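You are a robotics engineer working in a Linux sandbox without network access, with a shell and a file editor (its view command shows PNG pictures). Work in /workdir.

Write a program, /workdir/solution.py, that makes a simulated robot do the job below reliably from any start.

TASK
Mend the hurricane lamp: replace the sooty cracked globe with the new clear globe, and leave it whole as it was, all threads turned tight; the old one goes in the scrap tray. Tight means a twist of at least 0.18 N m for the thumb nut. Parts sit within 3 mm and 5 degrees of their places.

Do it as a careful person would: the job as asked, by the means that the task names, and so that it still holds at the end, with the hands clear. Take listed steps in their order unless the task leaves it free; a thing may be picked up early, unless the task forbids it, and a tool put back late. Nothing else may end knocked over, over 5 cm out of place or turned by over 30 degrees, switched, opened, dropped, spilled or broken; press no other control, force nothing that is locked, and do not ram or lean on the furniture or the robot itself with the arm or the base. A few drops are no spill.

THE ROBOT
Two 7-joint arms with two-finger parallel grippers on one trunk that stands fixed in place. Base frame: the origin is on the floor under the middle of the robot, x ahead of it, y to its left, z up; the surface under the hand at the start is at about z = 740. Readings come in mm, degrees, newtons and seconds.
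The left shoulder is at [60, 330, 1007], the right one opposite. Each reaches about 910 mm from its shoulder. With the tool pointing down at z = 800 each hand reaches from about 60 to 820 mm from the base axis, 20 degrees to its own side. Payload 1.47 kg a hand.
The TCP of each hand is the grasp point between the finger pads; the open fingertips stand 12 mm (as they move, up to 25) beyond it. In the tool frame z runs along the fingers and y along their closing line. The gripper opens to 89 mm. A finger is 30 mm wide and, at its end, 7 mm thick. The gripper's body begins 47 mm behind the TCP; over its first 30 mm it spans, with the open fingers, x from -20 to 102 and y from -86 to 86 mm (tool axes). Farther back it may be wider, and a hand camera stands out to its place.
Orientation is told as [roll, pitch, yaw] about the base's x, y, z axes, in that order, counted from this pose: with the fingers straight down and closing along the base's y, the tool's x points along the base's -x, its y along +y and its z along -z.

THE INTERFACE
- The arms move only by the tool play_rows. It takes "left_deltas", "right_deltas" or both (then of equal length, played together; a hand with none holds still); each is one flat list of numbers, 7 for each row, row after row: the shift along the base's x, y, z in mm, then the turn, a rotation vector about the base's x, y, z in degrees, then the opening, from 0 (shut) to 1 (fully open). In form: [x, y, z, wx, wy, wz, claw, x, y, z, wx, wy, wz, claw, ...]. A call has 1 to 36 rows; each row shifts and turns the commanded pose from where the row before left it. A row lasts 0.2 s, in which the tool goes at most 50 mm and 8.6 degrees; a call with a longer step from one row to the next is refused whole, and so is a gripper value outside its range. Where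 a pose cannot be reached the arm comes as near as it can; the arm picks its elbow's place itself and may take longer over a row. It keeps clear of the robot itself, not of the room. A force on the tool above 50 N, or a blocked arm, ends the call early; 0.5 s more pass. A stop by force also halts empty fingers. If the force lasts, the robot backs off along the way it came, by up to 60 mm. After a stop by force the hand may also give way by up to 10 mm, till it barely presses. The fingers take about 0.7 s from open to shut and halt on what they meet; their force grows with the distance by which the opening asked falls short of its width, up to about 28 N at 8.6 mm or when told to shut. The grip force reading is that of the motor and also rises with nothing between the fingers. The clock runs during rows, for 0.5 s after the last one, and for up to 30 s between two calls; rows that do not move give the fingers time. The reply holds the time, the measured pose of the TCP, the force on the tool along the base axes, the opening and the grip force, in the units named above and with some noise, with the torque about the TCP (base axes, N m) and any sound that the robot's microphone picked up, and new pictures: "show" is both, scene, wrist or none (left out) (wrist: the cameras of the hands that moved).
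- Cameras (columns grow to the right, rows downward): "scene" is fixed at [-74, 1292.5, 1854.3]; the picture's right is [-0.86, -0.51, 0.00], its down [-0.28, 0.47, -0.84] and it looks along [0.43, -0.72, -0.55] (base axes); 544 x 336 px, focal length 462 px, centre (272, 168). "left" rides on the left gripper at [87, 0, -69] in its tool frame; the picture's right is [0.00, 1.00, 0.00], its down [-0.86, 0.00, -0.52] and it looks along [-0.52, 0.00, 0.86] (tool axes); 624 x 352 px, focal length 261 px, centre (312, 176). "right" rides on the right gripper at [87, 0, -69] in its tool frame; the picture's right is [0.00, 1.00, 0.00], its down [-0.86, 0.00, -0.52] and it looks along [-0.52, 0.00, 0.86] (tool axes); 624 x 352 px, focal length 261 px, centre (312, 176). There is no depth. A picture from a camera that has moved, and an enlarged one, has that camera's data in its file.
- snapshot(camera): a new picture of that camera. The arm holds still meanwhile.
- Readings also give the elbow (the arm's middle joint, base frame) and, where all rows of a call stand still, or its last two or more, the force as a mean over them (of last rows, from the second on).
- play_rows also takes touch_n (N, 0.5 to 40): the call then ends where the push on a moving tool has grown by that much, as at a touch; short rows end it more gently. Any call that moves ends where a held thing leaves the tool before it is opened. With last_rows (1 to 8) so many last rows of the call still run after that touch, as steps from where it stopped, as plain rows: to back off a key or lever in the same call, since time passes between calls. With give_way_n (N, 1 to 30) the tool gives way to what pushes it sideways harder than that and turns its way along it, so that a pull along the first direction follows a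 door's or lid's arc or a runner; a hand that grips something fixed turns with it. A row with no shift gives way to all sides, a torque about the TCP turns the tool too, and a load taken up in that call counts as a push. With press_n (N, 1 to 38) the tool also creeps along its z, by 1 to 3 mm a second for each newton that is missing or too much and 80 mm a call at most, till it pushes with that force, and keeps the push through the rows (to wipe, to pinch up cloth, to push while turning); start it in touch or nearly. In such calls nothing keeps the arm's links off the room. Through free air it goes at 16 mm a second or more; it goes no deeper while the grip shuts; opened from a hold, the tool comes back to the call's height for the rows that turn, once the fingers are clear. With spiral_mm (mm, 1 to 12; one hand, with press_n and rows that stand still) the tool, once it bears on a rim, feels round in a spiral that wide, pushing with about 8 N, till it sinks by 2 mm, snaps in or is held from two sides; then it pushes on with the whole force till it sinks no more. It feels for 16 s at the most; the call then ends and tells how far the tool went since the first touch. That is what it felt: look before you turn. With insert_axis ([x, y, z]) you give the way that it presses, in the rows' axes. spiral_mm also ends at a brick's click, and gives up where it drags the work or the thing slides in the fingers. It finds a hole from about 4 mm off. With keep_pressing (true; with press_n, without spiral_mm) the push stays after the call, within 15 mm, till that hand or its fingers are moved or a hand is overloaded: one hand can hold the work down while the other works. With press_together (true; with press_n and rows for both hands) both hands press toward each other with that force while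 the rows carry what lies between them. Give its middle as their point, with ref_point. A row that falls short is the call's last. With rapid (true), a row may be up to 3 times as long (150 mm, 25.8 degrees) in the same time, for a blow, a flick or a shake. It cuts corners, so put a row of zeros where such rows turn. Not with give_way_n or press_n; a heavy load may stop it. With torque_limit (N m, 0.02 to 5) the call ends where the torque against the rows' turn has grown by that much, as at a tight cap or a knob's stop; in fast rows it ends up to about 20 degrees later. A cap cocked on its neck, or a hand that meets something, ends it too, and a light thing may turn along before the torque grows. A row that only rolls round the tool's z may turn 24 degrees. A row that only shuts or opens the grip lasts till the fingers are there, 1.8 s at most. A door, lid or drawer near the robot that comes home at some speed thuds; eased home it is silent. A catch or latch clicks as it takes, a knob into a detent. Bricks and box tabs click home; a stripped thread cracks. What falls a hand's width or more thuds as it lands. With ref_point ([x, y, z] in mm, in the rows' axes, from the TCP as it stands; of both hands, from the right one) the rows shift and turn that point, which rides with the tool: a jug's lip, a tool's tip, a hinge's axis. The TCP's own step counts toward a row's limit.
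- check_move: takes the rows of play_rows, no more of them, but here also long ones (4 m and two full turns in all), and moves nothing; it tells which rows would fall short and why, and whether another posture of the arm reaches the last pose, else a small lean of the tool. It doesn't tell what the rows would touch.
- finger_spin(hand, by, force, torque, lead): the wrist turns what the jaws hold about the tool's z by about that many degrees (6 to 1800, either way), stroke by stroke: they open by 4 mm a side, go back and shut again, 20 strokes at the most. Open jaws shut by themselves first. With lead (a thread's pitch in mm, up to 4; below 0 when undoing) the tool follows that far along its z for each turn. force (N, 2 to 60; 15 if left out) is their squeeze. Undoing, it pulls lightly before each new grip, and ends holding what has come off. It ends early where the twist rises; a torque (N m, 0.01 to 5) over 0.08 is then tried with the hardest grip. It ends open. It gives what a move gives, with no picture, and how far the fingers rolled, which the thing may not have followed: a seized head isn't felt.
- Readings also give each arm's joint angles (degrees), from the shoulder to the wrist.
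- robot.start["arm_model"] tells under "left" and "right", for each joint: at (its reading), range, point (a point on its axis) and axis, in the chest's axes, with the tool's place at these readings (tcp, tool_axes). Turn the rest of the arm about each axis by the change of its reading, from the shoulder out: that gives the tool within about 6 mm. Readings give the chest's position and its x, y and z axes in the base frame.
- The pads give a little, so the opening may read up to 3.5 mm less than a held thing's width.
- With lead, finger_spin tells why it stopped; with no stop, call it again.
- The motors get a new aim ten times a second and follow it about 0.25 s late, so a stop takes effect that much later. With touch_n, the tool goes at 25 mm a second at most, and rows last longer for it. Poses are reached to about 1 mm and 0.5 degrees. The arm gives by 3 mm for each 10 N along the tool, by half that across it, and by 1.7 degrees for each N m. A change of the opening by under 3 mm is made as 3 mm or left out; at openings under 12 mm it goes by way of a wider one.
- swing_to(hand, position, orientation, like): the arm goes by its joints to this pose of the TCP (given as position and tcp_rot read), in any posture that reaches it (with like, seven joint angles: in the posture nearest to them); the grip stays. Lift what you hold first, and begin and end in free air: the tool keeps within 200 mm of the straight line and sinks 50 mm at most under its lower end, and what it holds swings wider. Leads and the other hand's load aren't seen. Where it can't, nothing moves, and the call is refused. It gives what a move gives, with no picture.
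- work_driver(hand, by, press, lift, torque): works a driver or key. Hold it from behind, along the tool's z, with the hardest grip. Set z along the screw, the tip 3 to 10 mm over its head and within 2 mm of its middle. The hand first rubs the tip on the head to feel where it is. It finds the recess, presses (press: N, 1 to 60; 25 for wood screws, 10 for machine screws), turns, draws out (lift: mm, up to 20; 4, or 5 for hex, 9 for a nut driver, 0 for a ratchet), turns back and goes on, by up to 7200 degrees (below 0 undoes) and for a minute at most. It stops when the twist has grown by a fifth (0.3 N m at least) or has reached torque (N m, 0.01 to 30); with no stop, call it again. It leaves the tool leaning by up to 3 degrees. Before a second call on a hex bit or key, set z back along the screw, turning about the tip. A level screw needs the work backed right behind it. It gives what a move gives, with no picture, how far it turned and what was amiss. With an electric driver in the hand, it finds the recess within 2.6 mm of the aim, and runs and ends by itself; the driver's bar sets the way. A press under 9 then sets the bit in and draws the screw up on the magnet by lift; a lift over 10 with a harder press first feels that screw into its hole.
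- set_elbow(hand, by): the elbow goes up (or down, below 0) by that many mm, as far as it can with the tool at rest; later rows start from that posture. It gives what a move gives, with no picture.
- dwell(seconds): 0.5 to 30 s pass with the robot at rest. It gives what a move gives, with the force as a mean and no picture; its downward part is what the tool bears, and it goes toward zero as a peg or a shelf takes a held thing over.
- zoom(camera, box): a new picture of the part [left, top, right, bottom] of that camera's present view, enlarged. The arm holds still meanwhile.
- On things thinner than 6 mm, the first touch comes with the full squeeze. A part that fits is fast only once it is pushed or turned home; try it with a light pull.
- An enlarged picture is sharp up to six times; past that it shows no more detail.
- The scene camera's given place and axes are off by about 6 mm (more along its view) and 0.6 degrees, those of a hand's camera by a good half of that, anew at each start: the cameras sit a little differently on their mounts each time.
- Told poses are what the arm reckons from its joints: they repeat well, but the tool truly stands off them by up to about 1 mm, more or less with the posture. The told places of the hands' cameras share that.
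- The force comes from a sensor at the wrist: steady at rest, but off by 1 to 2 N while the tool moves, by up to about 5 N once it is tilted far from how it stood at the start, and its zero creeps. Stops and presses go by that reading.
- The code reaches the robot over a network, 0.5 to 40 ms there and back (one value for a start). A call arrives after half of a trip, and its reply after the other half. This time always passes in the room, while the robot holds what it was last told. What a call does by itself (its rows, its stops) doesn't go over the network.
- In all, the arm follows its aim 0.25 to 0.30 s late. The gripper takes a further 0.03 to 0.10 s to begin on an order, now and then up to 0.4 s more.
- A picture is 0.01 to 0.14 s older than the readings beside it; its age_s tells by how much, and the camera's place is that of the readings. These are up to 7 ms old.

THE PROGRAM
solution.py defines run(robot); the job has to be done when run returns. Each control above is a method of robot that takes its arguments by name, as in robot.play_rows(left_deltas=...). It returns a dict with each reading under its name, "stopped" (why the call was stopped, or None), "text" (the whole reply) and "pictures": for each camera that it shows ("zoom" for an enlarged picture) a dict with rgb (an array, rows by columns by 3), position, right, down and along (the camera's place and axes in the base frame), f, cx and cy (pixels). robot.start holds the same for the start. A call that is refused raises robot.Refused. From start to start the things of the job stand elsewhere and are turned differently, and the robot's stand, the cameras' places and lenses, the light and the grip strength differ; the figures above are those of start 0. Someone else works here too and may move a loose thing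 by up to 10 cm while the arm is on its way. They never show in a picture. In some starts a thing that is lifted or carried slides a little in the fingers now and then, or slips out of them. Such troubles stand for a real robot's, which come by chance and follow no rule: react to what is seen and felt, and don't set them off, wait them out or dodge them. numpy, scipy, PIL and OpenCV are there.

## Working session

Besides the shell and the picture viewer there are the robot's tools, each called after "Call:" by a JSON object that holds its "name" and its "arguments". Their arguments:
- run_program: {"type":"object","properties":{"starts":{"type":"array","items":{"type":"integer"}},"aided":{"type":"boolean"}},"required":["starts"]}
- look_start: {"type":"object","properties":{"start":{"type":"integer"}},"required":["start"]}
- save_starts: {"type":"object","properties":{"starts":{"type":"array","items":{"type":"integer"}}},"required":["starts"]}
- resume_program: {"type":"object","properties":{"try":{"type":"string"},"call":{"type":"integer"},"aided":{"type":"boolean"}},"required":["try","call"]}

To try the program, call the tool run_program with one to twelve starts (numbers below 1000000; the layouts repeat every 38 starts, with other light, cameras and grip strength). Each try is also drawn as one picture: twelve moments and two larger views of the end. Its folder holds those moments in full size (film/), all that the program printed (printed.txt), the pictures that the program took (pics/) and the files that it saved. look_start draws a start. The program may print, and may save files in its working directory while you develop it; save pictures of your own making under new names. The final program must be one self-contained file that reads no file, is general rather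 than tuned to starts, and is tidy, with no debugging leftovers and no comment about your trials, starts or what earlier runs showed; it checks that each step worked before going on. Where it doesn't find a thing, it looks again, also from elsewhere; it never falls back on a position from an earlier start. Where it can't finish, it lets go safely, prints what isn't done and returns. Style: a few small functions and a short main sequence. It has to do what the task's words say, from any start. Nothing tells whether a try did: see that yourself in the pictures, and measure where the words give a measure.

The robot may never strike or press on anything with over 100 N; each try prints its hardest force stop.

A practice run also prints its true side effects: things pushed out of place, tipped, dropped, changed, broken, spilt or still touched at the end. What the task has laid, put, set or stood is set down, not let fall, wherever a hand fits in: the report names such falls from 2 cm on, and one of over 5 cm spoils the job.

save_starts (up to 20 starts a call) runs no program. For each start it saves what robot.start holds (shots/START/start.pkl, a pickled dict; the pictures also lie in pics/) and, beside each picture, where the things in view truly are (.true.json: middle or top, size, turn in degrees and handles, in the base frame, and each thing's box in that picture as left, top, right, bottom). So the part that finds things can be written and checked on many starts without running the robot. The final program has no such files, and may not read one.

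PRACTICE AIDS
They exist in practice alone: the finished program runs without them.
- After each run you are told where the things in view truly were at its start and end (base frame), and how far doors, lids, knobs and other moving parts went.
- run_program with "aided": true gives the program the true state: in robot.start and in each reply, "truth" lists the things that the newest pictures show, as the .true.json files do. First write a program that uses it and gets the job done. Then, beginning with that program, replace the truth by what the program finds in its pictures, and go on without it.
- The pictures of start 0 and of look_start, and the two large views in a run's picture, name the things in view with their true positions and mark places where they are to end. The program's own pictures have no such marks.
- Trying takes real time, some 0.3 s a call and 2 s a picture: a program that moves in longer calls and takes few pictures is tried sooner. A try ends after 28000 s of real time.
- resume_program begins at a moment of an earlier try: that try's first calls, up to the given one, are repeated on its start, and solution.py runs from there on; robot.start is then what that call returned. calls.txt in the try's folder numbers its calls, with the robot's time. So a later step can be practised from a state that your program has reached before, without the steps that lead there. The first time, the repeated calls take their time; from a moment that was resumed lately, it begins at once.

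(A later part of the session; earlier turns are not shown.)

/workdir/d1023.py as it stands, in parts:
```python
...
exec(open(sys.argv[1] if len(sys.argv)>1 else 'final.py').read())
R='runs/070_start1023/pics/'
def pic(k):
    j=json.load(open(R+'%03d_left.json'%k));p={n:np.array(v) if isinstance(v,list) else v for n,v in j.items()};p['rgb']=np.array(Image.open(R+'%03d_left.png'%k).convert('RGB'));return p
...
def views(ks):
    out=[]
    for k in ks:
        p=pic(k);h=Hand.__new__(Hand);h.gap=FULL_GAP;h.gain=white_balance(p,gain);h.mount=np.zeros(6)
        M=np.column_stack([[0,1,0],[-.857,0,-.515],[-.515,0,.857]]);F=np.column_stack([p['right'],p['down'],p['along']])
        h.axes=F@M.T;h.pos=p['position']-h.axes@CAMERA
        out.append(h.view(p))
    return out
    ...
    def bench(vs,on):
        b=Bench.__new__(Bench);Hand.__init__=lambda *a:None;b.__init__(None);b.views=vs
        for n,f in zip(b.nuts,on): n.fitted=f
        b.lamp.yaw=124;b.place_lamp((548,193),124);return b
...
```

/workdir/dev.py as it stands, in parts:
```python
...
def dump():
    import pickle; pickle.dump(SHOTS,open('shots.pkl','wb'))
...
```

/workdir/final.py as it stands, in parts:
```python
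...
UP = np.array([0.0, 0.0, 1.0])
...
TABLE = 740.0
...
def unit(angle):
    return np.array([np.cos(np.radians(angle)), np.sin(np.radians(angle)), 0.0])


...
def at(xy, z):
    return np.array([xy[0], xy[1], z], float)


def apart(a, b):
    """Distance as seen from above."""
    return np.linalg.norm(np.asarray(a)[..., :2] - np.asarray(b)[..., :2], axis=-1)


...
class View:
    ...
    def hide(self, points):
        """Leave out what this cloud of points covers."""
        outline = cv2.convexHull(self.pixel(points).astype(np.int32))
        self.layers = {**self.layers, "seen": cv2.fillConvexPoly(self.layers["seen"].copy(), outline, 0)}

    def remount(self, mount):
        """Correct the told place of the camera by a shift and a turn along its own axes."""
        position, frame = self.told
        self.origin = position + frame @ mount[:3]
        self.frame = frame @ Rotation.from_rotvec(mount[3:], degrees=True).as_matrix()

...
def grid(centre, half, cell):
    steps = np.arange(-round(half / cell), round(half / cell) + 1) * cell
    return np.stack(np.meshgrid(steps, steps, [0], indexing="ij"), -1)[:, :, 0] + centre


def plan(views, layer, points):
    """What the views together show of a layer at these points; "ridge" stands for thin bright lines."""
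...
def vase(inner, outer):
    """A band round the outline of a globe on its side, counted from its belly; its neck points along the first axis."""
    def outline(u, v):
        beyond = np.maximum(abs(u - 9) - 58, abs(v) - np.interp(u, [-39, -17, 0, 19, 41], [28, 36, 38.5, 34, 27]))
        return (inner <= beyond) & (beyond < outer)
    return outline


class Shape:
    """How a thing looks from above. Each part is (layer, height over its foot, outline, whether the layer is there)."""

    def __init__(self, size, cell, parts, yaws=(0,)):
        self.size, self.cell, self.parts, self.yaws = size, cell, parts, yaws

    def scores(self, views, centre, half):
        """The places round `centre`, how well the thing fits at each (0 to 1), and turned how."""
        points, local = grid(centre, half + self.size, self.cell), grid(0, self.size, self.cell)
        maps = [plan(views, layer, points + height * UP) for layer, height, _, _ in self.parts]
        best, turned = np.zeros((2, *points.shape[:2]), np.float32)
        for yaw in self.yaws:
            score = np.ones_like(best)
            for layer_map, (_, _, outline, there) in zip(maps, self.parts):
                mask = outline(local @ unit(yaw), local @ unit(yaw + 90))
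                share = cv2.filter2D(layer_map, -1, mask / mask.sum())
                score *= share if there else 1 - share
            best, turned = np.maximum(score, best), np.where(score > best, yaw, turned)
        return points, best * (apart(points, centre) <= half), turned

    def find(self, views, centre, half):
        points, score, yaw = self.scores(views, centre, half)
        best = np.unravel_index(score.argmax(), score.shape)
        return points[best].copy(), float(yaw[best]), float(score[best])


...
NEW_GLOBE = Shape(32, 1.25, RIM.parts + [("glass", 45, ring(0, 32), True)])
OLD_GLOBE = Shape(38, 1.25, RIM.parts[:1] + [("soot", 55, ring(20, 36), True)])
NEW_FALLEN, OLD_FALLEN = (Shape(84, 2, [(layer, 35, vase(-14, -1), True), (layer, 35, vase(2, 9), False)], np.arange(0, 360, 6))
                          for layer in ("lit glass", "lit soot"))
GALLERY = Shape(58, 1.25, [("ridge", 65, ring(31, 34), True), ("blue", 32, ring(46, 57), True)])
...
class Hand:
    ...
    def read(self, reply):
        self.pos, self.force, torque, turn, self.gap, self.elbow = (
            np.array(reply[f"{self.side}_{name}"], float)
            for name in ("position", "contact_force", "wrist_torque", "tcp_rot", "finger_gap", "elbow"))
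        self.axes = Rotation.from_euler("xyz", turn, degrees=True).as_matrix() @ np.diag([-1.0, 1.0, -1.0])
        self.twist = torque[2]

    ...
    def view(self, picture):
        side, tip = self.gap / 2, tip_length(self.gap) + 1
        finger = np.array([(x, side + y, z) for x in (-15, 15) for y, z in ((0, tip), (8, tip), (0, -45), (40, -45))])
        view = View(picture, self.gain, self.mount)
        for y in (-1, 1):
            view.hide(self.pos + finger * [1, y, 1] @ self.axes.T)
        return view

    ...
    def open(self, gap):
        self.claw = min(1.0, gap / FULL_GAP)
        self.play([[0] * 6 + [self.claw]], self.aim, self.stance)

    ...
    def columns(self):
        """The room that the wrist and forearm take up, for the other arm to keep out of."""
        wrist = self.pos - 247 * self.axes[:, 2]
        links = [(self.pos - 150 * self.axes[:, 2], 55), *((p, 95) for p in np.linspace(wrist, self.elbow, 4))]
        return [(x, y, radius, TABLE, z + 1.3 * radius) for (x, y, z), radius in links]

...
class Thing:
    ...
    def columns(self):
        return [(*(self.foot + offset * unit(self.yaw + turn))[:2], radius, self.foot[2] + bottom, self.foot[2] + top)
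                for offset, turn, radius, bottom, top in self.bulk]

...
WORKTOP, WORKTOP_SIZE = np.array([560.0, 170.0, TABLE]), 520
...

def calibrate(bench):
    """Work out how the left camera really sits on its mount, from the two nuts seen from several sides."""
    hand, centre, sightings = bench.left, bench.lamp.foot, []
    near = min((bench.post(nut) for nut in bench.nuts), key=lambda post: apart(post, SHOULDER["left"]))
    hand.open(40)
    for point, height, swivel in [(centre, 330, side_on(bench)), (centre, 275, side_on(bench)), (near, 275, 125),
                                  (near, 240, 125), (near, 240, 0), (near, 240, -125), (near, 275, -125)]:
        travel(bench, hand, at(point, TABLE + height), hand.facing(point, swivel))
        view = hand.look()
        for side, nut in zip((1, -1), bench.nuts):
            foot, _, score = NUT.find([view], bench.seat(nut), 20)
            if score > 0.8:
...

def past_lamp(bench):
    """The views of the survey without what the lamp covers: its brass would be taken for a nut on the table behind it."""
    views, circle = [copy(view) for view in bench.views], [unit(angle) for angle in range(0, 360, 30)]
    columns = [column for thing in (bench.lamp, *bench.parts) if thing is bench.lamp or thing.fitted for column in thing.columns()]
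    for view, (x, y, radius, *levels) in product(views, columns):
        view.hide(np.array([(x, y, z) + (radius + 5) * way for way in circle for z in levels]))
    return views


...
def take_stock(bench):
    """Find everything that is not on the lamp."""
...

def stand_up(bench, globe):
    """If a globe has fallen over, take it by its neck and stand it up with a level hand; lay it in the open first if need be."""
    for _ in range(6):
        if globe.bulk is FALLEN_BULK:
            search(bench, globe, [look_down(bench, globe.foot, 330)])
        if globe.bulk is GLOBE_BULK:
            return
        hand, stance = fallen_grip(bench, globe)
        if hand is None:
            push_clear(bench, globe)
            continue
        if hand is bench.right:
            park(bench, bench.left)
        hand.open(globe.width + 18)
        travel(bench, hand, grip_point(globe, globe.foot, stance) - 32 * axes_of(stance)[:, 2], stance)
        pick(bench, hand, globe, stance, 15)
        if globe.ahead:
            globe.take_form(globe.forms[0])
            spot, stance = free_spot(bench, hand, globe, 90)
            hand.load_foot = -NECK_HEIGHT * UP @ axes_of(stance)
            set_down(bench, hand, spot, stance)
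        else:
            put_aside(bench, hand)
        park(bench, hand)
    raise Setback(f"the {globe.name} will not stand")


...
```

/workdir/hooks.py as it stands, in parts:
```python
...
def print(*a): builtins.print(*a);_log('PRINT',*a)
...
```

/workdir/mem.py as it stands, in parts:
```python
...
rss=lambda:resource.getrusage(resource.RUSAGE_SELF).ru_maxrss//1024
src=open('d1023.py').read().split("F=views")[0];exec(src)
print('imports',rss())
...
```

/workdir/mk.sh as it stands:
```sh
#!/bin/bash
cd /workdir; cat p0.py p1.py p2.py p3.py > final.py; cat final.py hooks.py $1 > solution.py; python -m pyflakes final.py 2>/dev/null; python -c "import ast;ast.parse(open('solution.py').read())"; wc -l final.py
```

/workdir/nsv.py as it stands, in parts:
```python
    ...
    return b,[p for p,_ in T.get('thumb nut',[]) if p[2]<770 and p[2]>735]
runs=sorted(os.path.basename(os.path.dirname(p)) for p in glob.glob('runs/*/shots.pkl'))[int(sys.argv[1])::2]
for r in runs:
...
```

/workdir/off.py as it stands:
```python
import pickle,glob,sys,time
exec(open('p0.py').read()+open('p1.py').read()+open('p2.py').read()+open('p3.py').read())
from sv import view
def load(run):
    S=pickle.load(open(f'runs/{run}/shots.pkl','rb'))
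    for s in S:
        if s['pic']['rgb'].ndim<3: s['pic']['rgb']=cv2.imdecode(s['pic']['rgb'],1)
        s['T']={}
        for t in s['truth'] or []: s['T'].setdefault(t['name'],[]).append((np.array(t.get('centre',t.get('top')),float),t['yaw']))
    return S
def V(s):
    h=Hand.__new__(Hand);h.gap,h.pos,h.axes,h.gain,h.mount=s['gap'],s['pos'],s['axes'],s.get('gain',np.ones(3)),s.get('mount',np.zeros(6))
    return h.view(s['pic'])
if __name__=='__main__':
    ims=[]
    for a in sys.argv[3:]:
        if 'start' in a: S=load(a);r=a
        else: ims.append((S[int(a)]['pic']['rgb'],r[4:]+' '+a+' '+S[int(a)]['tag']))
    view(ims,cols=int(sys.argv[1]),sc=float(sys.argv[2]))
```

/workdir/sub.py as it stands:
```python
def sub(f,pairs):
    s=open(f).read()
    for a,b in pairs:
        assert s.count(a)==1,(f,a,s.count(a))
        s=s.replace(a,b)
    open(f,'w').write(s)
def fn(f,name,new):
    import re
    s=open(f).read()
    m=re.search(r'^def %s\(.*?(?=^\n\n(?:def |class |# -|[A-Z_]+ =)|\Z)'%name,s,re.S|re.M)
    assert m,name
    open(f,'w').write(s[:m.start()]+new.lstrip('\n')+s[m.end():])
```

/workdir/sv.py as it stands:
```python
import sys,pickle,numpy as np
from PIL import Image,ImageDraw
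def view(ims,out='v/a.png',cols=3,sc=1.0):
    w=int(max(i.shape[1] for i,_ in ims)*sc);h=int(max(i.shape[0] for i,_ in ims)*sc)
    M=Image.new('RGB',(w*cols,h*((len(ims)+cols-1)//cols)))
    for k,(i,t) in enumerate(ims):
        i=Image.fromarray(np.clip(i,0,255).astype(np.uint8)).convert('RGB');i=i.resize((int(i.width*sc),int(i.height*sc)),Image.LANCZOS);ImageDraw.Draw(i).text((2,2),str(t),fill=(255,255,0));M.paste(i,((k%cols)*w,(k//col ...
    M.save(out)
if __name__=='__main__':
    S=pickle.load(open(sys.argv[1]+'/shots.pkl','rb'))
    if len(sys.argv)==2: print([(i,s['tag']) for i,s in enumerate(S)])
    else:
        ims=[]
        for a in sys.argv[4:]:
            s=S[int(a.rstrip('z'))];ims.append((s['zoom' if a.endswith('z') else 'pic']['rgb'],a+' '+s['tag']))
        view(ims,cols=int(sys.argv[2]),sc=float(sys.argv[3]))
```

Call:
{"name": "run_program", "arguments": {"starts": [2012,2013,2014,2015,2016,2017,2018,2019,2020,2021,2022,2023]}}

```text
start 2012: the program ran to its end; ended at 929 s after 588 calls; force stops 0; side effects: none; picture: runs/076_start2012/film.png
truly, at the start (base frame, mm): lamp tank middle [611.0, 227.0, 831.0], turned -135.0 degrees; clear globe middle [545.0, -8.0, 795.0], turned -21.0 degrees; lamp crown middle [611.0, 227.0, 934.0], turned -135.0 degrees; thumb nut middle [659.0, 276.0, 918.0], turned -135.0 degrees; thumb nut middle [563.0, 179.0, 918.0], turned -135.0 degrees; sooty cracked globe middle [611.0, 227.0, 851.0], turned -135.0 degrees; scrap tray top [696.0, -58.0, 744.0], turned -87.0 degrees
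truly, at the end (base frame, mm): lamp tank middle [613.0, 225.0, 831.0], turned -140.0 degrees; clear globe middle [613.0, 226.0, 851.0], turned 17.0 degrees; lamp crown middle [613.0, 225.0, 934.0], turned -139.0 degrees; thumb nut middle [665.0, 269.0, 918.0], turned -10.0 degrees; thumb nut middle [561.0, 181.0, 918.0], turned -13.0 degrees; perch ring middle [615.0, 570.0, 746.0], turned -90.0 degrees
The lamp is mended.

start 2013: the program ran to its end; ended at 868 s after 559 calls; force stops 0; side effects: none; picture: runs/076_start2013/film.png
truly, at the start (base frame, mm): lamp tank middle [673.0, 292.0, 831.0], turned -73.0 degrees; clear globe middle [693.0, 134.0, 795.0], turned -5.0 degrees; lamp crown middle [673.0, 292.0, 934.0], turned -73.0 degrees; thumb nut middle [654.0, 357.0, 918.0], turned -73.0 degrees; thumb nut middle [693.0, 227.0, 918.0], turned -73.0 degrees; sooty cracked globe middle [673.0, 292.0, 851.0], turned -73.0 degrees; scrap tray top [741.0, -6.0, 744.0], turned -88.0 degrees
truly, at the end (base frame, mm): lamp tank middle [677.0, 294.0, 831.0], turned -79.0 degrees; clear globe middle [678.0, 294.0, 851.0], turned -1.0 degrees; lamp crown middle [677.0, 294.0, 934.0], turned -79.0 degrees; thumb nut middle [664.0, 360.0, 918.0], turned 38.0 degrees; thumb nut middle [690.0, 227.0, 918.0], turned 77.0 degrees; sooty cracked globe middle [741.0, -7.0, 799.0], turned -63.0 degrees; scrap tray top [741.0, -6.0, 744.0], turned -88.0 degrees
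The lamp is mended.

start 2014: the program ran to its end; ended at 950 s after 580 calls; force stops 0; side effects: none; picture: runs/076_start2014/film.png
truly, at the start (base frame, mm): lamp tank middle [490.0, 167.0, 831.0], turned -62.0 degrees; clear globe middle [505.0, 8.0, 795.0], turned -102.0 degrees; lamp crown middle [490.0, 167.0, 934.0], turned -62.0 degrees; thumb nut middle [458.0, 227.0, 918.0], turned -62.0 degrees; thumb nut middle [521.0, 107.0, 918.0], turned -62.0 degrees; sooty cracked globe middle [490.0, 167.0, 851.0], turned -62.0 degrees; scrap tray top [722.0, -61.0, 744.0], turned -85.0 degrees
truly, at the end (base frame, mm): lamp tank middle [494.0, 165.0, 831.0], turned -68.0 degrees; clear globe middle [494.0, 165.0, 851.0], turned -93.0 degrees; lamp crown middle [494.0, 165.0, 934.0], turned -68.0 degrees; thumb nut middle [469.0, 229.0, 918.0], turned 78.0 degrees; thumb nut middle [519.0, 102.0, 918.0], turned 73.0 degrees; sooty cracked globe middle [723.0, -63.0, 799.0], turned -119.0 degrees
start nut: the thumb nut is not where it was
The lamp is mended.

start 2015: the program ran to its end; ended at 1181 s after 682 calls; force stops 0; side effects: none; picture: runs/076_start2015/film.png
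truly, at the start (base frame, mm): lamp tank middle [596.0, 248.0, 831.0], turned -40.0 degrees; clear globe middle [415.0, 76.0, 795.0], turned 170.0 degrees; lamp crown middle [596.0, 248.0, 934.0], turned -40.0 degrees; thumb nut middle [544.0, 292.0, 918.0], turned -40.0 degrees; thumb nut middle [647.0, 204.0, 918.0], turned -40.0 degrees; sooty cracked globe middle [596.0, 248.0, 851.0], turned -40.0 degrees; scrap tray top [684.0, -8.0, 744.0], turned 163.0 degrees
truly, at the end (base frame, mm): lamp tank middle [595.0, 249.0, 831.0], turned -39.0 degrees; clear globe middle [595.0, 249.0, 851.0], turned -134.0 degrees; lamp crown middle [595.0, 249.0, 934.0], turned -39.0 degrees; thumb nut middle [542.0, 292.0, 918.0], turned 91.0 degrees; thumb nut middle [648.0, 206.0, 918.0], turned 81.0 degrees; sooty cracked globe middle [686.0, -8.0, 799.0], turned -57.0 degrees; scrap tray top [684.0, -8.0, 744.0], turned 163.0 degrees; perch ring middle [615.0, 520.0, 746.0], turned -90.0 degrees
fit new globe: the new globe slipped out of the fingers
fit new globe: something is in the way of the left hand
fit new globe: something is in the way of the left hand
The lamp is mended.

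start 2016: the program ran to its end; ended at 881 s after 553 calls; force stops 0; side effects: none; picture: runs/076_start2016/film.png
truly, at the start (base frame, mm): lamp tank middle [584.0, 201.0, 831.0], turned -71.0 degrees; clear globe middle [544.0, -197.0, 795.0], turned 33.0 degrees; lamp crown middle [584.0, 201.0, 934.0], turned -71.0 degrees; thumb nut middle [562.0, 265.0, 918.0], turned -71.0 degrees; thumb nut middle [607.0, 136.0, 918.0], turned -71.0 degrees; sooty cracked globe middle [584.0, 201.0, 851.0], turned -71.0 degrees; scrap tray top [522.0, -14.0, 744.0], turned -103.0 degrees; scrap tray middle [522.0, -14.0, 752.0], turned -103.0 degrees
truly, at the end (base frame, mm): lamp tank middle [580.0, 201.0, 831.0], turned -68.0 degrees; clear globe middle [580.0, 200.0, 851.0], turned 46.0 degrees; lamp crown middle [580.0, 201.0, 934.0], turned -68.0 degrees; thumb nut middle [555.0, 264.0, 918.0], turned 85.0 degrees; thumb nut middle [605.0, 138.0, 918.0], turned 86.0 degrees; sooty cracked globe middle [522.0, -17.0, 799.0], turned -81.0 degrees; scrap tray top [522.0, -14.0, 744.0], turned -103.0 degrees; perch ring middle [565.0, 470.0, 746.0], turned -90.0 degrees
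The lamp is mended.

start 2017: the program ran to its end; ended at 884 s after 567 calls; force stops 0; side effects: none; picture: runs/076_start2017/film.png
truly, at the start (base frame, mm): lamp tank middle [513.0, 157.0, 831.0], turned -129.0 degrees; clear globe middle [378.0, -26.0, 795.0], turned 63.0 degrees; lamp crown middle [513.0, 157.0, 934.0], turned -129.0 degrees; thumb nut middle [556.0, 210.0, 918.0], turned -129.0 degrees; thumb nut middle [469.0, 105.0, 918.0], turned -129.0 degrees; sooty cracked globe middle [513.0, 157.0, 851.0], turned -129.0 degrees; scrap tray top [603.0, -135.0, 744.0], turned -148.0 degrees; scrap tray middle [603.0, -135.0, 752.0], turned -148.0 degrees
truly, at the end (base frame, mm): lamp tank middle [519.0, 156.0, 831.0], turned -132.0 degrees; clear globe middle [520.0, 157.0, 851.0], turned 116.0 degrees; lamp crown middle [519.0, 156.0, 934.0], turned -132.0 degrees; thumb nut middle [564.0, 207.0, 918.0], turned 3.0 degrees; thumb nut middle [473.0, 106.0, 918.0], turned -62.0 degrees; sooty cracked globe middle [602.0, -135.0, 799.0], turned 174.0 degrees; scrap tray top [603.0, -135.0, 744.0], turned -148.0 degrees; perch ring middle [565.0, 470.0, 746.0], turned -90.0 degrees; feeder dish middle [555.0, 710.0, 800.0], turned -90.0 degrees
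The lamp is mended.

start 2018: the program ran to its end; ended at 1089 s after 664 calls; force stops 0; side effects: none; picture: runs/076_start2018/film.png
truly, at the start (base frame, mm): lamp tank middle [585.0, 116.0, 831.0], turned -110.0 degrees; clear globe middle [536.0, -64.0, 795.0], turned 174.0 degrees; lamp crown middle [585.0, 116.0, 934.0], turned -110.0 degrees; thumb nut middle [609.0, 180.0, 918.0], turned -110.0 degrees; thumb nut middle [562.0, 52.0, 918.0], turned -110.0 degrees; sooty cracked globe middle [585.0, 116.0, 851.0], turned -110.0 degrees; scrap tray top [681.0, -167.0, 744.0], turned -9.0 degrees
truly, at the end (base frame, mm): lamp tank middle [582.0, 111.0, 831.0], turned -106.0 degrees; clear globe middle [583.0, 111.0, 851.0], turned 152.0 degrees; lamp crown middle [583.0, 111.0, 934.0], turned -106.0 degrees; thumb nut middle [601.0, 176.0, 918.0], turned -137.0 degrees; thumb nut middle [564.0, 45.0, 918.0], turned 44.0 degrees; sooty cracked globe middle [681.0, -170.0, 799.0], turned -132.0 degrees; scrap tray top [681.0, -167.0, 744.0], turned -9.0 degrees
remove nut: the thumb nut slipped out of the fingers
fit crown: the crown is not where it was
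The lamp is mended.

start 2019: the program ran to its end; ended at 911 s after 582 calls; force stops 0; side effects: none; picture: runs/076_start2019/film.png
truly, at the start (base frame, mm): lamp tank middle [613.0, 201.0, 831.0], turned -35.0 degrees; clear globe middle [600.0, -53.0, 795.0], turned -53.0 degrees; lamp crown middle [613.0, 201.0, 934.0], turned -35.0 degrees; thumb nut middle [557.0, 240.0, 918.0], turned -35.0 degrees; thumb nut middle [669.0, 162.0, 918.0], turned -35.0 degrees; sooty cracked globe middle [613.0, 201.0, 851.0], turned -35.0 degrees; scrap tray top [835.0, -129.0, 744.0], turned -87.0 degrees
truly, at the end (base frame, mm): lamp tank middle [611.0, 202.0, 831.0], turned -31.0 degrees; clear globe middle [610.0, 202.0, 851.0], turned -33.0 degrees; lamp crown middle [611.0, 202.0, 934.0], turned -31.0 degrees; thumb nut middle [553.0, 238.0, 918.0], turned 79.0 degrees; thumb nut middle [669.0, 167.0, 918.0], turned 123.0 degrees; sooty cracked globe middle [835.0, -129.0, 799.0], turned -19.0 degrees; scrap tray top [835.0, -129.0, 744.0], turned -87.0 degrees
The lamp is mended.

start 2020: the program ran to its end; ended at 893 s after 546 calls; force stops 0; side effects: none; picture: runs/076_start2020/film.png
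truly, at the start (base frame, mm): lamp tank middle [639.0, 107.0, 831.0], turned -137.0 degrees; clear globe middle [400.0, -1.0, 795.0], turned -142.0 degrees; lamp crown middle [639.0, 107.0, 934.0], turned -137.0 degrees; thumb nut middle [689.0, 154.0, 918.0], turned -137.0 degrees; thumb nut middle [590.0, 60.0, 918.0], turned -137.0 degrees; sooty cracked globe middle [639.0, 107.0, 851.0], turned -137.0 degrees; scrap tray top [711.0, -94.0, 744.0], turned -77.0 degrees
truly, at the end (base frame, mm): lamp tank middle [645.0, 104.0, 831.0], turned -141.0 degrees; clear globe middle [646.0, 104.0, 851.0], turned -105.0 degrees; lamp crown middle [645.0, 104.0, 934.0], turned -141.0 degrees; thumb nut middle [698.0, 146.0, 918.0], turned -14.0 degrees; thumb nut middle [592.0, 61.0, 918.0], turned 16.0 degrees; sooty cracked globe middle [711.0, -95.0, 799.0], turned -178.0 degrees; perch ring middle [615.0, 470.0, 746.0], turned -90.0 degrees
The lamp is mended.

start 2021: the program ran to its end; ended at 908 s after 588 calls; force stops 0; side effects: none; picture: runs/076_start2021/film.png
truly, at the start (base frame, mm): lamp tank middle [398.0, 123.0, 831.0], turned -94.0 degrees; clear globe middle [397.0, -43.0, 795.0], turned 18.0 degrees; lamp crown middle [398.0, 123.0, 934.0], turned -94.0 degrees; thumb nut middle [402.0, 191.0, 918.0], turned -94.0 degrees; thumb nut middle [393.0, 55.0, 918.0], turned -94.0 degrees; sooty cracked globe middle [398.0, 123.0, 851.0], turned -94.0 degrees; scrap tray top [646.0, -149.0, 744.0], turned -89.0 degrees; scrap tray middle [646.0, -149.0, 752.0], turned -89.0 degrees; perch ring middle [565.0, 470.0, 746.0], turned -90.0 degrees
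truly, at the end (base frame, mm): lamp tank middle [400.0, 125.0, 831.0], turned -93.0 degrees; clear globe middle [399.0, 124.0, 851.0], turned 20.0 degrees; lamp crown middle [400.0, 125.0, 934.0], turned -93.0 degrees; thumb nut middle [403.0, 193.0, 918.0], turned 23.0 degrees; thumb nut middle [396.0, 57.0, 918.0], turned 26.0 degrees; sooty cracked globe middle [646.0, -148.0, 799.0], turned -124.0 degrees; perch ring middle [565.0, 470.0, 746.0], turned -90.0 degrees; feeder dish middle [555.0, 710.0, 800.0], turned -90.0 degrees
The lamp is mended.

start 2022: the program ran to its end; ended at 909 s after 568 calls; force stops 0; side effects: none; picture: runs/076_start2022/film.png
truly, at the start (base frame, mm): lamp tank middle [497.0, 8.0, 831.0], turned -107.0 degrees; clear globe middle [728.0, 89.0, 795.0], turned -143.0 degrees; lamp crown middle [497.0, 8.0, 934.0], turned -107.0 degrees; thumb nut middle [518.0, 73.0, 918.0], turned -107.0 degrees; thumb nut middle [477.0, -57.0, 918.0], turned -107.0 degrees; sooty cracked globe middle [497.0, 8.0, 851.0], turned -107.0 degrees; scrap tray top [760.0, -145.0, 744.0], turned -76.0 degrees
truly, at the end (base frame, mm): lamp tank middle [494.0, 11.0, 831.0], turned -106.0 degrees; clear globe middle [496.0, 12.0, 851.0], turned 170.0 degrees; lamp crown middle [495.0, 11.0, 934.0], turned -106.0 degrees; thumb nut middle [513.0, 77.0, 918.0], turned -14.0 degrees; thumb nut middle [476.0, -54.0, 918.0], turned 47.0 degrees
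The lamp is mended.

start 2023: the program ran to its end; ended at 984 s after 600 calls; force stops 0; side effects: none; picture: runs/076_start2023/film.png
truly, at the start (base frame, mm): lamp tank middle [670.0, 351.0, 831.0], turned -178.0 degrees; clear globe middle [465.0, 152.0, 795.0], turned 36.0 degrees; lamp crown middle [670.0, 351.0, 934.0], turned -178.0 degrees; thumb nut middle [738.0, 353.0, 918.0], turned -178.0 degrees; thumb nut middle [602.0, 348.0, 918.0], turned -178.0 degrees; sooty cracked globe middle [670.0, 351.0, 851.0], turned -178.0 degrees; scrap tray top [726.0, 186.0, 744.0], turned 88.0 degrees
truly, at the end (base frame, mm): lamp tank middle [670.0, 348.0, 831.0], turned -175.0 degrees; clear globe middle [671.0, 349.0, 851.0], turned 55.0 degrees; lamp crown middle [670.0, 348.0, 934.0], turned -175.0 degrees; thumb nut middle [738.0, 353.0, 918.0], turned -43.0 degrees; thumb nut middle [602.0, 343.0, 918.0], turned -37.0 degrees; sooty cracked globe middle [724.0, 186.0, 799.0], turned 172.0 degrees
fit crown: the crown hangs badly in the fingers
The lamp is mended.
```

```bash
cd /workdir; ls runs/076_start2015/pics | grep png | tr '\n' ' ' | cut -c300-1500; echo; python - <<'E'
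from PIL import Image
import glob,json
im=Image.new('RGB',(1280,400))
for i,s in enumerate((2012,2022)):
    f=Image.open(f'runs/076_start{s}/film.png');im.paste(f.crop((0,600,640,1000)),(640*i,0))
im.save('vend.png')
E
```

```text
g 181_zoom.png 255_left.png 256_zoom.png 276_left.png 286_left.png 294_left.png 297_left.png 298_zoom.png 302_left.png 303_zoom.png 321_left.png 323_left.png 326_left.png 328_left.png 333_left.png 353_left.png 355_left.png 357_left.png 359_left.png 364_left.png 384_left.png 386_left.png 388_left.png 390_left.png 394_left.png 395_zoom.png 399_left.png 400_zoom.png 409_left.png 417_left.png 418_zoom.png 434_left.png 435_zoom.png 452_left.png 453_zoom.png 457_left.png 465_left.png 466_zoom.png 467_left.png 468_zoom.png 478_left.png 479_zoom.png 484_left.png 485_zoom.png 494_left.png 495_zoom.png 519_left.png 520_zoom.png 529_left.png 530_zoom.png 553_left.png 554_zoom.png 568_left.png 569_zoom.png 648_left.png 649_zoom.png 663_left.png 664_zoom.png 734_left.png 735_zoom.png 
```

View /workdir/vend.png

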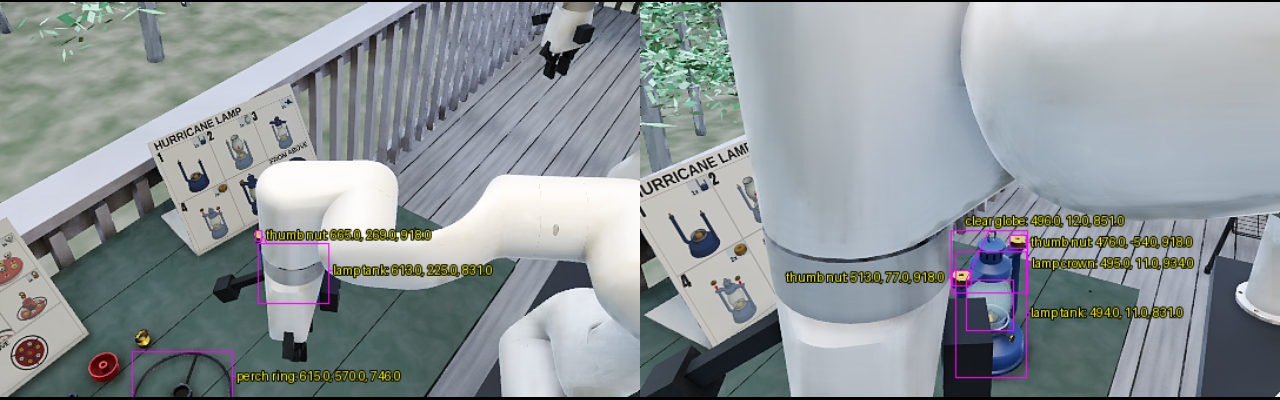

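```bash
cd /workdir; python - <<'E'
from PIL import Image,ImageDraw
import glob,json,numpy as np
ims=[]
for s,t in ((2012,(696,-58,790)),(2022,(760,-145,790))):
    for j in sorted(glob.glob(f'runs/076_start{s}/pics/*_left.json'))[::-1]:
        c=json.load(open(j));d=np.array(t)-c['position'];z=d@c['along'];u=c['cx']+c['f']*(d@c['right'])/z;v=c['cy']+c['f']*(d@c['down'])/z
        if z>0 and 30<u<594 and 20<v<330 and not (200<u<420 and v>210):
            ims.append((j[:-5]+'.png',f'{s} '+j[-13:-5]));break
for k in (321,333,353,364): ims.append((f'runs/076_start2015/pics/{k}_left.png',f'2015 {k}'))
im=Image.new('RGB',(1248,352*3))
for i,(p,t) in enumerate(ims):
    a=Image.open(p).convert('RGB');ImageDraw.Draw(a).text((4,4),t,fill='yellow');im.paste(a,((i%2)*624,(i//2)*352))
im.save('vend.png');print([t for _,t in ims])
E
sed -n '290,350p' runs/076_start2015/calls.txt | awk '{printf "%s:%s:%s ",$1,$2,substr($4,1,4)}'
```

```text
['2012 392_left', '2022 406_left', '2015 321', '2015 333', '2015 353', '2015 364']
290:509.2:play 291:509.3:snap 292:518.0:play 293:519.1:play 294:521.9:play 295:529.6:play 296:531.0:play 297:531.8:play 298:532.6:play 299:534.3:play 300:535.1:play 301:538.7:play 302:539.6:play 303:540.5:play 304:541.6:play 305:544.6:play 306:545.6:swin 307:547.2:swin 308:548.0:play 309:549.4:play 310:549.4:snap 311:550.8:play 312:550.8:snap 313:553.8:play 314:553.8:snap 315:555.2:play 316:555.3:snap 317:586.2:play 318:588.4:play 319:590.6:play 320:590.6:snap 321:599.1:play 322:600.1:play 323:602.9:play 324:610.7:play 325:612.1:play 326:612.9:play 327:613.7:play 328:615.4:play 329:616.2:play 330:619.8:play 331:620.7:play 332:621.5:play 333:622.7:play 334:625.5:play 335:626.4:swin 336:627.9:swin 337:628.7:play 338:629.7:play 339:629.7:snap 340:631.1:play 341:631.1:snap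 342:633.9:play 343:634.0:snap 344:635.4:play 345:635.4:snap 346:663.4:play 347:666.0:play 348:666.0:snap 349:666.0:zoom 350:667.3:play 
```

View /workdir/vend.png

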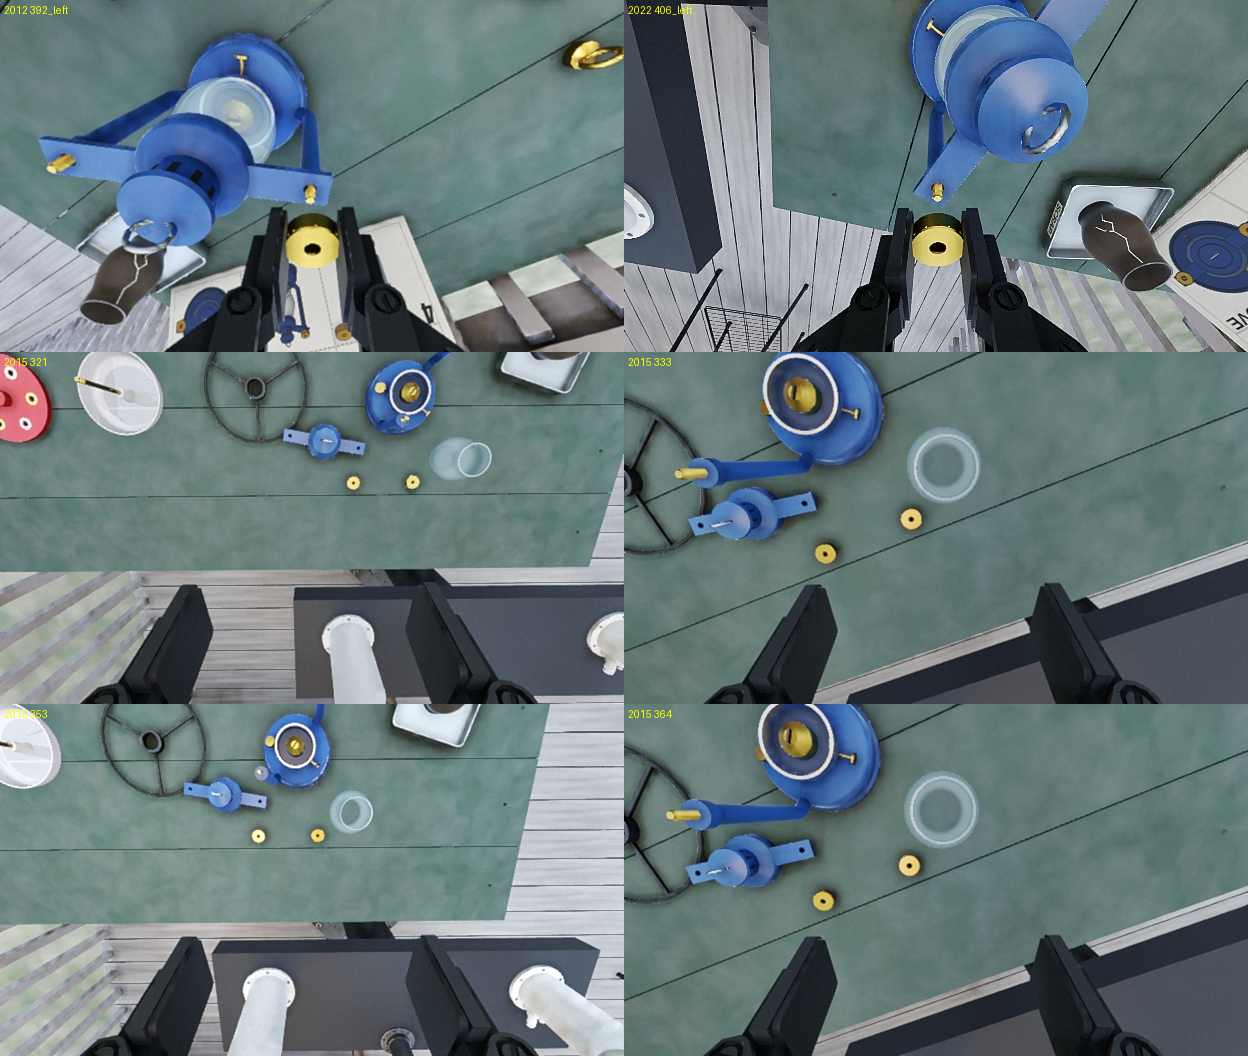

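```bash
cd /workdir; cat > d2015.py <<'E'
import sys
src=open('d1023.py').read().split("F=views")[0].replace('070_start1023','076_start2015').replace('pic(6)','pic(321)');exec(src)
import glob
ks=sorted(int(p[-12:-9]) for p in glob.glob(R+'*_left.png'))
F=views(ks[1:5]);f0=NEW_FALLEN.scores(F,at(WORKTOP,TABLE),WORKTOP_SIZE);m0=ndimage.maximum_filter(f0[1],9)
c=np.array([470,150,740.])
def parts(sh,V,p,yaw):
    loc=grid(0,sh.size,sh.cell);o=[]
    for layer,h,outl,there in sh.parts:
        m=plan(V,layer,loc+p+h*UP)[outl(loc@unit(yaw),loc@unit(yaw+90))].mean();o.append(round(float(m if there else 1-m),2))
    return o
for k in (ks[1:5],[321,323,326,328],[333],[353,355,357,359],[364],[384,386,388,390]):
    V=views(k);out=[]
    for n,sh in(('up',NEW_GLOBE),('fallen',NEW_FALLEN)):
        p,y,s=sh.find(V,c,110);out.append((n,p[:2].round().tolist(),y,round(s,2),parts(sh,V,p,y)))
    print(k[0],out)
E
OMP_NUM_THREADS=1 python d2015.py final.py
```

```text
6 [('up', [411.0, 79.0], 0.0, 0.49, [0.76, 0.86, 0.76]), ('fallen', [408.0, 68.0], 258.0, 0.52, [0.55, 0.94])]
321 [('up', [482.0, 154.0], 0.0, 0.37, [0.71, 0.85, 0.65]), ('fallen', [482.0, 144.0], 270.0, 0.55, [0.57, 0.97])]
333 [('up', [484.0, 155.0], 0.0, 0.31, [0.9, 0.84, 0.43]), ('fallen', [490.0, 154.0], 0.0, 0.53, [0.54, 0.98])]
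353 [('up', [481.0, 152.0], 0.0, 0.39, [0.7, 0.8, 0.72]), ('fallen', [480.0, 160.0], 90.0, 0.56, [0.58, 0.97])]
364 [('up', [484.0, 154.0], 0.0, 0.38, [0.98, 0.89, 0.45]), ('fallen', [490.0, 154.0], 0.0, 0.53, [0.53, 0.99])]
384 [('up', [481.0, 152.0], 0.0, 0.45, [0.69, 0.86, 0.77]), ('fallen', [482.0, 146.0], 270.0, 0.51, [0.54, 0.94])]
```

```bash
cd /workdir; cat > gsv.py <<'E'
from off import *
import os
def groups(S):
    i=0
    while i<len(S):
        if i+4<=len(S) and all(s['tag'].endswith('survey') for s in S[i:i+4]): yield S[i:i+4],i;i+=4
        else:
            if S[i]['tag'].endswith('stand_up'): yield S[i:i+1],i
            i+=1
def parts(sh,V,p,yaw):
    loc=grid(0,sh.size,sh.cell);o=[]
    for layer,h,outl,there in sh.parts:
        m=plan(V,layer,loc+p+h*UP)[outl(loc@unit(yaw),loc@unit(yaw+90))].mean();o.append(round(float(m if there else 1-m),2))
    return o
runs=sorted(os.path.basename(os.path.dirname(p)) for p in glob.glob('runs/*/shots.pkl'))[int(sys.argv[1])::2]
out=[]
for r in runs:
    try:
        S=pickle.load(open(f'runs/{r}/shots.pkl','rb'));m=[s for s in S if s['side']=='left'][-1]['mount']
        for G,i in groups(S):
            T={t['name']:t for s in G for t in s['truth'] or [] if 'centre' in t}
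            vs=None
            for name,up,fa in(('clear globe',NEW_GLOBE,NEW_FALLEN),('sooty cracked globe',OLD_GLOBE,OLD_FALLEN)):
                t=T.get(name)
                if not t or not 760<t['centre'][2]<805: continue
                if vs is None:
                    for s in G: s['pic']['rgb']=cv2.imdecode(s['pic']['rgb'],1) if s['pic']['rgb'].ndim<3 else s['pic']['rgb']
                    vs=[V(s) for s in G]
                    for v in vs: v.remount(m)
                z=744 if 'scrap tray' in T and apart(T['scrap tray']['centre'],t['centre'])<60 else 740
                c=at(t['centre'],z);pu,_,su=up.find(vs,c,70);pf,yf,sf=fa.find(vs,c,70)
                out.append(dict(run=r,i=i,n=len(G),name=name[:5],fallen=t['centre'][2]<790,tray=z==744,su=su,sf=sf,pu=parts(up,vs,pu,0),pf=parts(fa,vs,pf,yf),eu=apart(pu,c),ef=apart(pf,c)))
    except Exception as e: print(r,'ERR',repr(e),flush=True)
pickle.dump(out,open('g%s.pkl'%sys.argv[1],'wb'))
E
(OMP_NUM_THREADS=1 timeout 560 python gsv.py 0 & OMP_NUM_THREADS=1 timeout 560 python gsv.py 1; wait) | tail -5; cat > gst.py <<'E'
import pickle,numpy as np
D=pickle.load(open('g0.pkl','rb'))+pickle.load(open('g1.pkl','rb'))
q=lambda x:np.round(np.percentile(x,[0,5,50,95,100]),2).tolist()
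for name in('clear','sooty'):
  for n in(4,1):
    for f in(False,True):
        d=[x for x in D if x['name']==name and x['n']==n and x['fallen']==f]
        if d: print(name,'views',n,'fallen' if f else 'up',len(d),'| su',q([x['su'] for x in d]),'sf',q([x['sf'] for x in d]),'rim',q([x['pu'][0] for x in d]),'wrong',sum((x['sf']>x['su'])!=f for x in d),'wrong if squared',sum((x['sf']**2>x['su'])!=f for x in d))
E
python gst.py
```

```text
024_start38 ERR IndexError('list index out of range')
035_start112 ERR IndexError('list index out of range')
037_start81 ERR IndexError('list index out of range')
039_start103 ERR IndexError('list index out of range')
041_start121 ERR IndexError('list index out of range')
clear views 4 up 323 | su [0.24, 0.39, 0.62, 0.81, 0.96] sf [0.24, 0.41, 0.5, 0.58, 0.63] rim [0.62, 0.72, 0.95, 0.99, 1.0] wrong 56 wrong if squared 0
clear views 4 fallen 10 | su [0.02, 0.02, 0.03, 0.17, 0.27] sf [0.56, 0.64, 0.77, 0.84, 0.84] rim [0.43, 0.45, 0.55, 0.62, 0.67] wrong 0 wrong if squared 0
clear views 1 up 104 | su [0.06, 0.06, 0.17, 0.4, 0.85] sf [0.23, 0.23, 0.44, 0.63, 0.68] rim [0.3, 0.3, 0.3, 0.62, 0.95] wrong 101 wrong if squared 62
clear views 1 fallen 13 | su [0.01, 0.01, 0.06, 0.16, 0.3] sf [0.23, 0.34, 0.44, 0.91, 0.96] rim [0.3, 0.3, 0.3, 0.61, 0.65] wrong 0 wrong if squared 1
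sooty views 4 up 140 | su [0.43, 0.57, 0.71, 0.86, 0.89] sf [0.39, 0.49, 0.56, 0.61, 0.72] rim [0.56, 0.66, 0.79, 0.95, 1.0] wrong 3 wrong if squared 0
sooty views 4 fallen 66 | su [0.13, 0.14, 0.22, 0.29, 0.3] sf [0.63, 0.63, 0.69, 0.8, 0.82] rim [0.32, 0.33, 0.37, 0.42, 0.44] wrong 0 wrong if squared 0
sooty views 1 up 4 | su [0.09, 0.09, 0.37, 0.84, 0.87] sf [0.23, 0.23, 0.38, 0.54, 0.54] rim [0.3, 0.3, 0.55, 0.93, 0.95] wrong 2 wrong if squared 0
sooty views 1 fallen 113 | su [0.12, 0.2, 0.29, 0.42, 0.47] sf [0.7, 0.76, 0.89, 0.91, 0.93] rim [0.36, 0.39, 0.43, 0.56, 0.59] wrong 0 wrong if squared 0
```

```bash
cd /workdir; python - <<'E'
from sub import *
sub('p1.py',[
('''    """How a thing looks from above. Each part is (layer, height over its foot, outline, whether the layer is there)."""

    def __init__(self, size, cell, parts, yaws=(0,)):
        self.size, self.cell, self.parts, self.yaws = size, cell, parts, yaws
''','''    """How a thing looks from above. Each part is (layer, height over its foot, outline, whether the layer is there).

    The fit is raised to `power`, which marks down things that fill only a part of the outline.
    """

    def __init__(self, size, cell, parts, yaws=(0,), power=1):
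        self.size, self.cell, self.parts, self.yaws, self.power = size, cell, parts, yaws, power
'''),
('return points, best * (apart','return points, best ** self.power * (apart'),
('''NEW_FALLEN, OLD_FALLEN = (Shape(84, 2, [(layer, 35, vase(-14, -1), True), (layer, 35, vase(2, 9), False)], np.arange(0, 360, 6))
                          for layer in ("lit glass", "lit soot"))''','''NEW_FALLEN, OLD_FALLEN = (Shape(84, 2, [(layer, 35, vase(-14, -1), True), (layer, 35, vase(2, 9), False)],
                                np.arange(0, 360, 6), power=2) for layer in ("lit glass", "lit soot"))'''),
])
fn('p3.py','past_lamp','''
def past_lamp(bench, *also):
    """The survey without what the lamp and these things cover, as they would be taken for others on the table behind them."""
    views, circle = [copy(view) for view in bench.views], [unit(angle) for angle in range(0, 360, 30)]
    things = [bench.lamp, *(part for part in bench.parts if part.fitted), *also]
    for view, (x, y, radius, *levels) in product(views, [column for thing in things for column in thing.columns()]):
        view.hide(np.array([(x, y, z) + (radius + 5) * way for way in circle for z in levels]))
    return views
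''')
sub('p3.py',[('''    calibrate(bench)
    take_stock(bench)
''','''    calibrate(bench)
    take_stock(bench)
    bench.first_views = past_lamp(bench, bench.new)
''')])
E
./mk.sh; cp final.py final_new.py; cat p0_v8.py p1_v8.py p2_v8.py p3_v8.py > solution.py; md5sum solution.py; awk '{ if (length($0)>132) print FILENAME": "FNR": "length($0) }' final.py; grep -n 'FALLEN\.' final.py
cat >> gst.py <<'E'
for f in(False,True):
    d=[x for x in D if x['fallen']==f and (x['n']==4 or x['pf'][0]>0.45 and x['pu'][0]>0.33)]
    d.sort(key=lambda x:(x['su']-x['sf']**2)*(-1 if f else 1))
    print('fallen' if f else 'up',[(x['run'][:13],x['name'],x['n'],round(x['su'],2),round(x['sf']**2,2)) for x in d[:7]])
d=sorted([x for x in D if x['fallen'] and (x['n']==4 or x['pf'][0]>0.45)],key=lambda x:x['sf']);print([(x['run'],x['i'],x['name'],x['n'],round(x['sf']**2,2)) for x in d[:8]])
E
python gst.py | tail -3;  OMP_NUM_THREADS=1 python d2015.py final.py | cut -c1-170
```

```text
1483 final.py
0093d2ea59b138613f2c93f30547575b  solution.py
up [('050_start118', 'clear', 1, 0.29, 0.39), ('050_start118', 'clear', 1, 0.35, 0.46), ('050_start118', 'clear', 1, 0.26, 0.36), ('051_start118', 'clear', 1, 0.28, 0.37), ('047_start118', 'clear', 1, 0.27, 0.36), ('051_start118', 'clear', 1, 0.25, 0.34), ('051_start118', 'clear', 1, 0.24, 0.34)]
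fallen [('060_start154', 'clear', 4, 0.27, 0.31), ('057_start100', 'sooty', 4, 0.28, 0.41), ('057_start100', 'sooty', 4, 0.27, 0.41), ('056_start100', 'sooty', 4, 0.28, 0.43), ('058_start100', 'sooty', 4, 0.27, 0.42), ('056_start100', 'sooty', 4, 0.25, 0.41), ('058_start100', 'sooty', 4, 0.27, 0.42)]
[('044_start116', 19, 'clear', 1, 0.18), ('045_start116', 4, 'clear', 1, 0.18), ('044_start116', 34, 'clear', 1, 0.19), ('044_start116', 29, 'clear', 1, 0.19), ('044_start116', 24, 'clear', 1, 0.19), ('044_start116', 14, 'clear', 1, 0.19), ('044_start116', 9, 'clear', 1, 0.2), ('044_start116', 4, 'clear', 1, 0.21)]
6 [('up', [411.0, 79.0], 0.0, 0.49, [0.76, 0.86, 0.76]), ('fallen', [408.0, 68.0], 258.0, 0.27, [0.55, 0.94])]
321 [('up', [482.0, 154.0], 0.0, 0.37, [0.71, 0.85, 0.65]), ('fallen', [482.0, 144.0], 270.0, 0.3, [0.57, 0.97])]
333 [('up', [484.0, 155.0], 0.0, 0.31, [0.9, 0.84, 0.43]), ('fallen', [490.0, 154.0], 0.0, 0.28, [0.54, 0.98])]
353 [('up', [481.0, 152.0], 0.0, 0.39, [0.7, 0.8, 0.72]), ('fallen', [480.0, 160.0], 90.0, 0.31, [0.58, 0.97])]
364 [('up', [484.0, 154.0], 0.0, 0.38, [0.98, 0.89, 0.45]), ('fallen', [490.0, 154.0], 0.0, 0.28, [0.53, 0.99])]
384 [('up', [481.0, 152.0], 0.0, 0.45, [0.69, 0.86, 0.77]), ('fallen', [482.0, 146.0], 270.0, 0.26, [0.54, 0.94])]
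```

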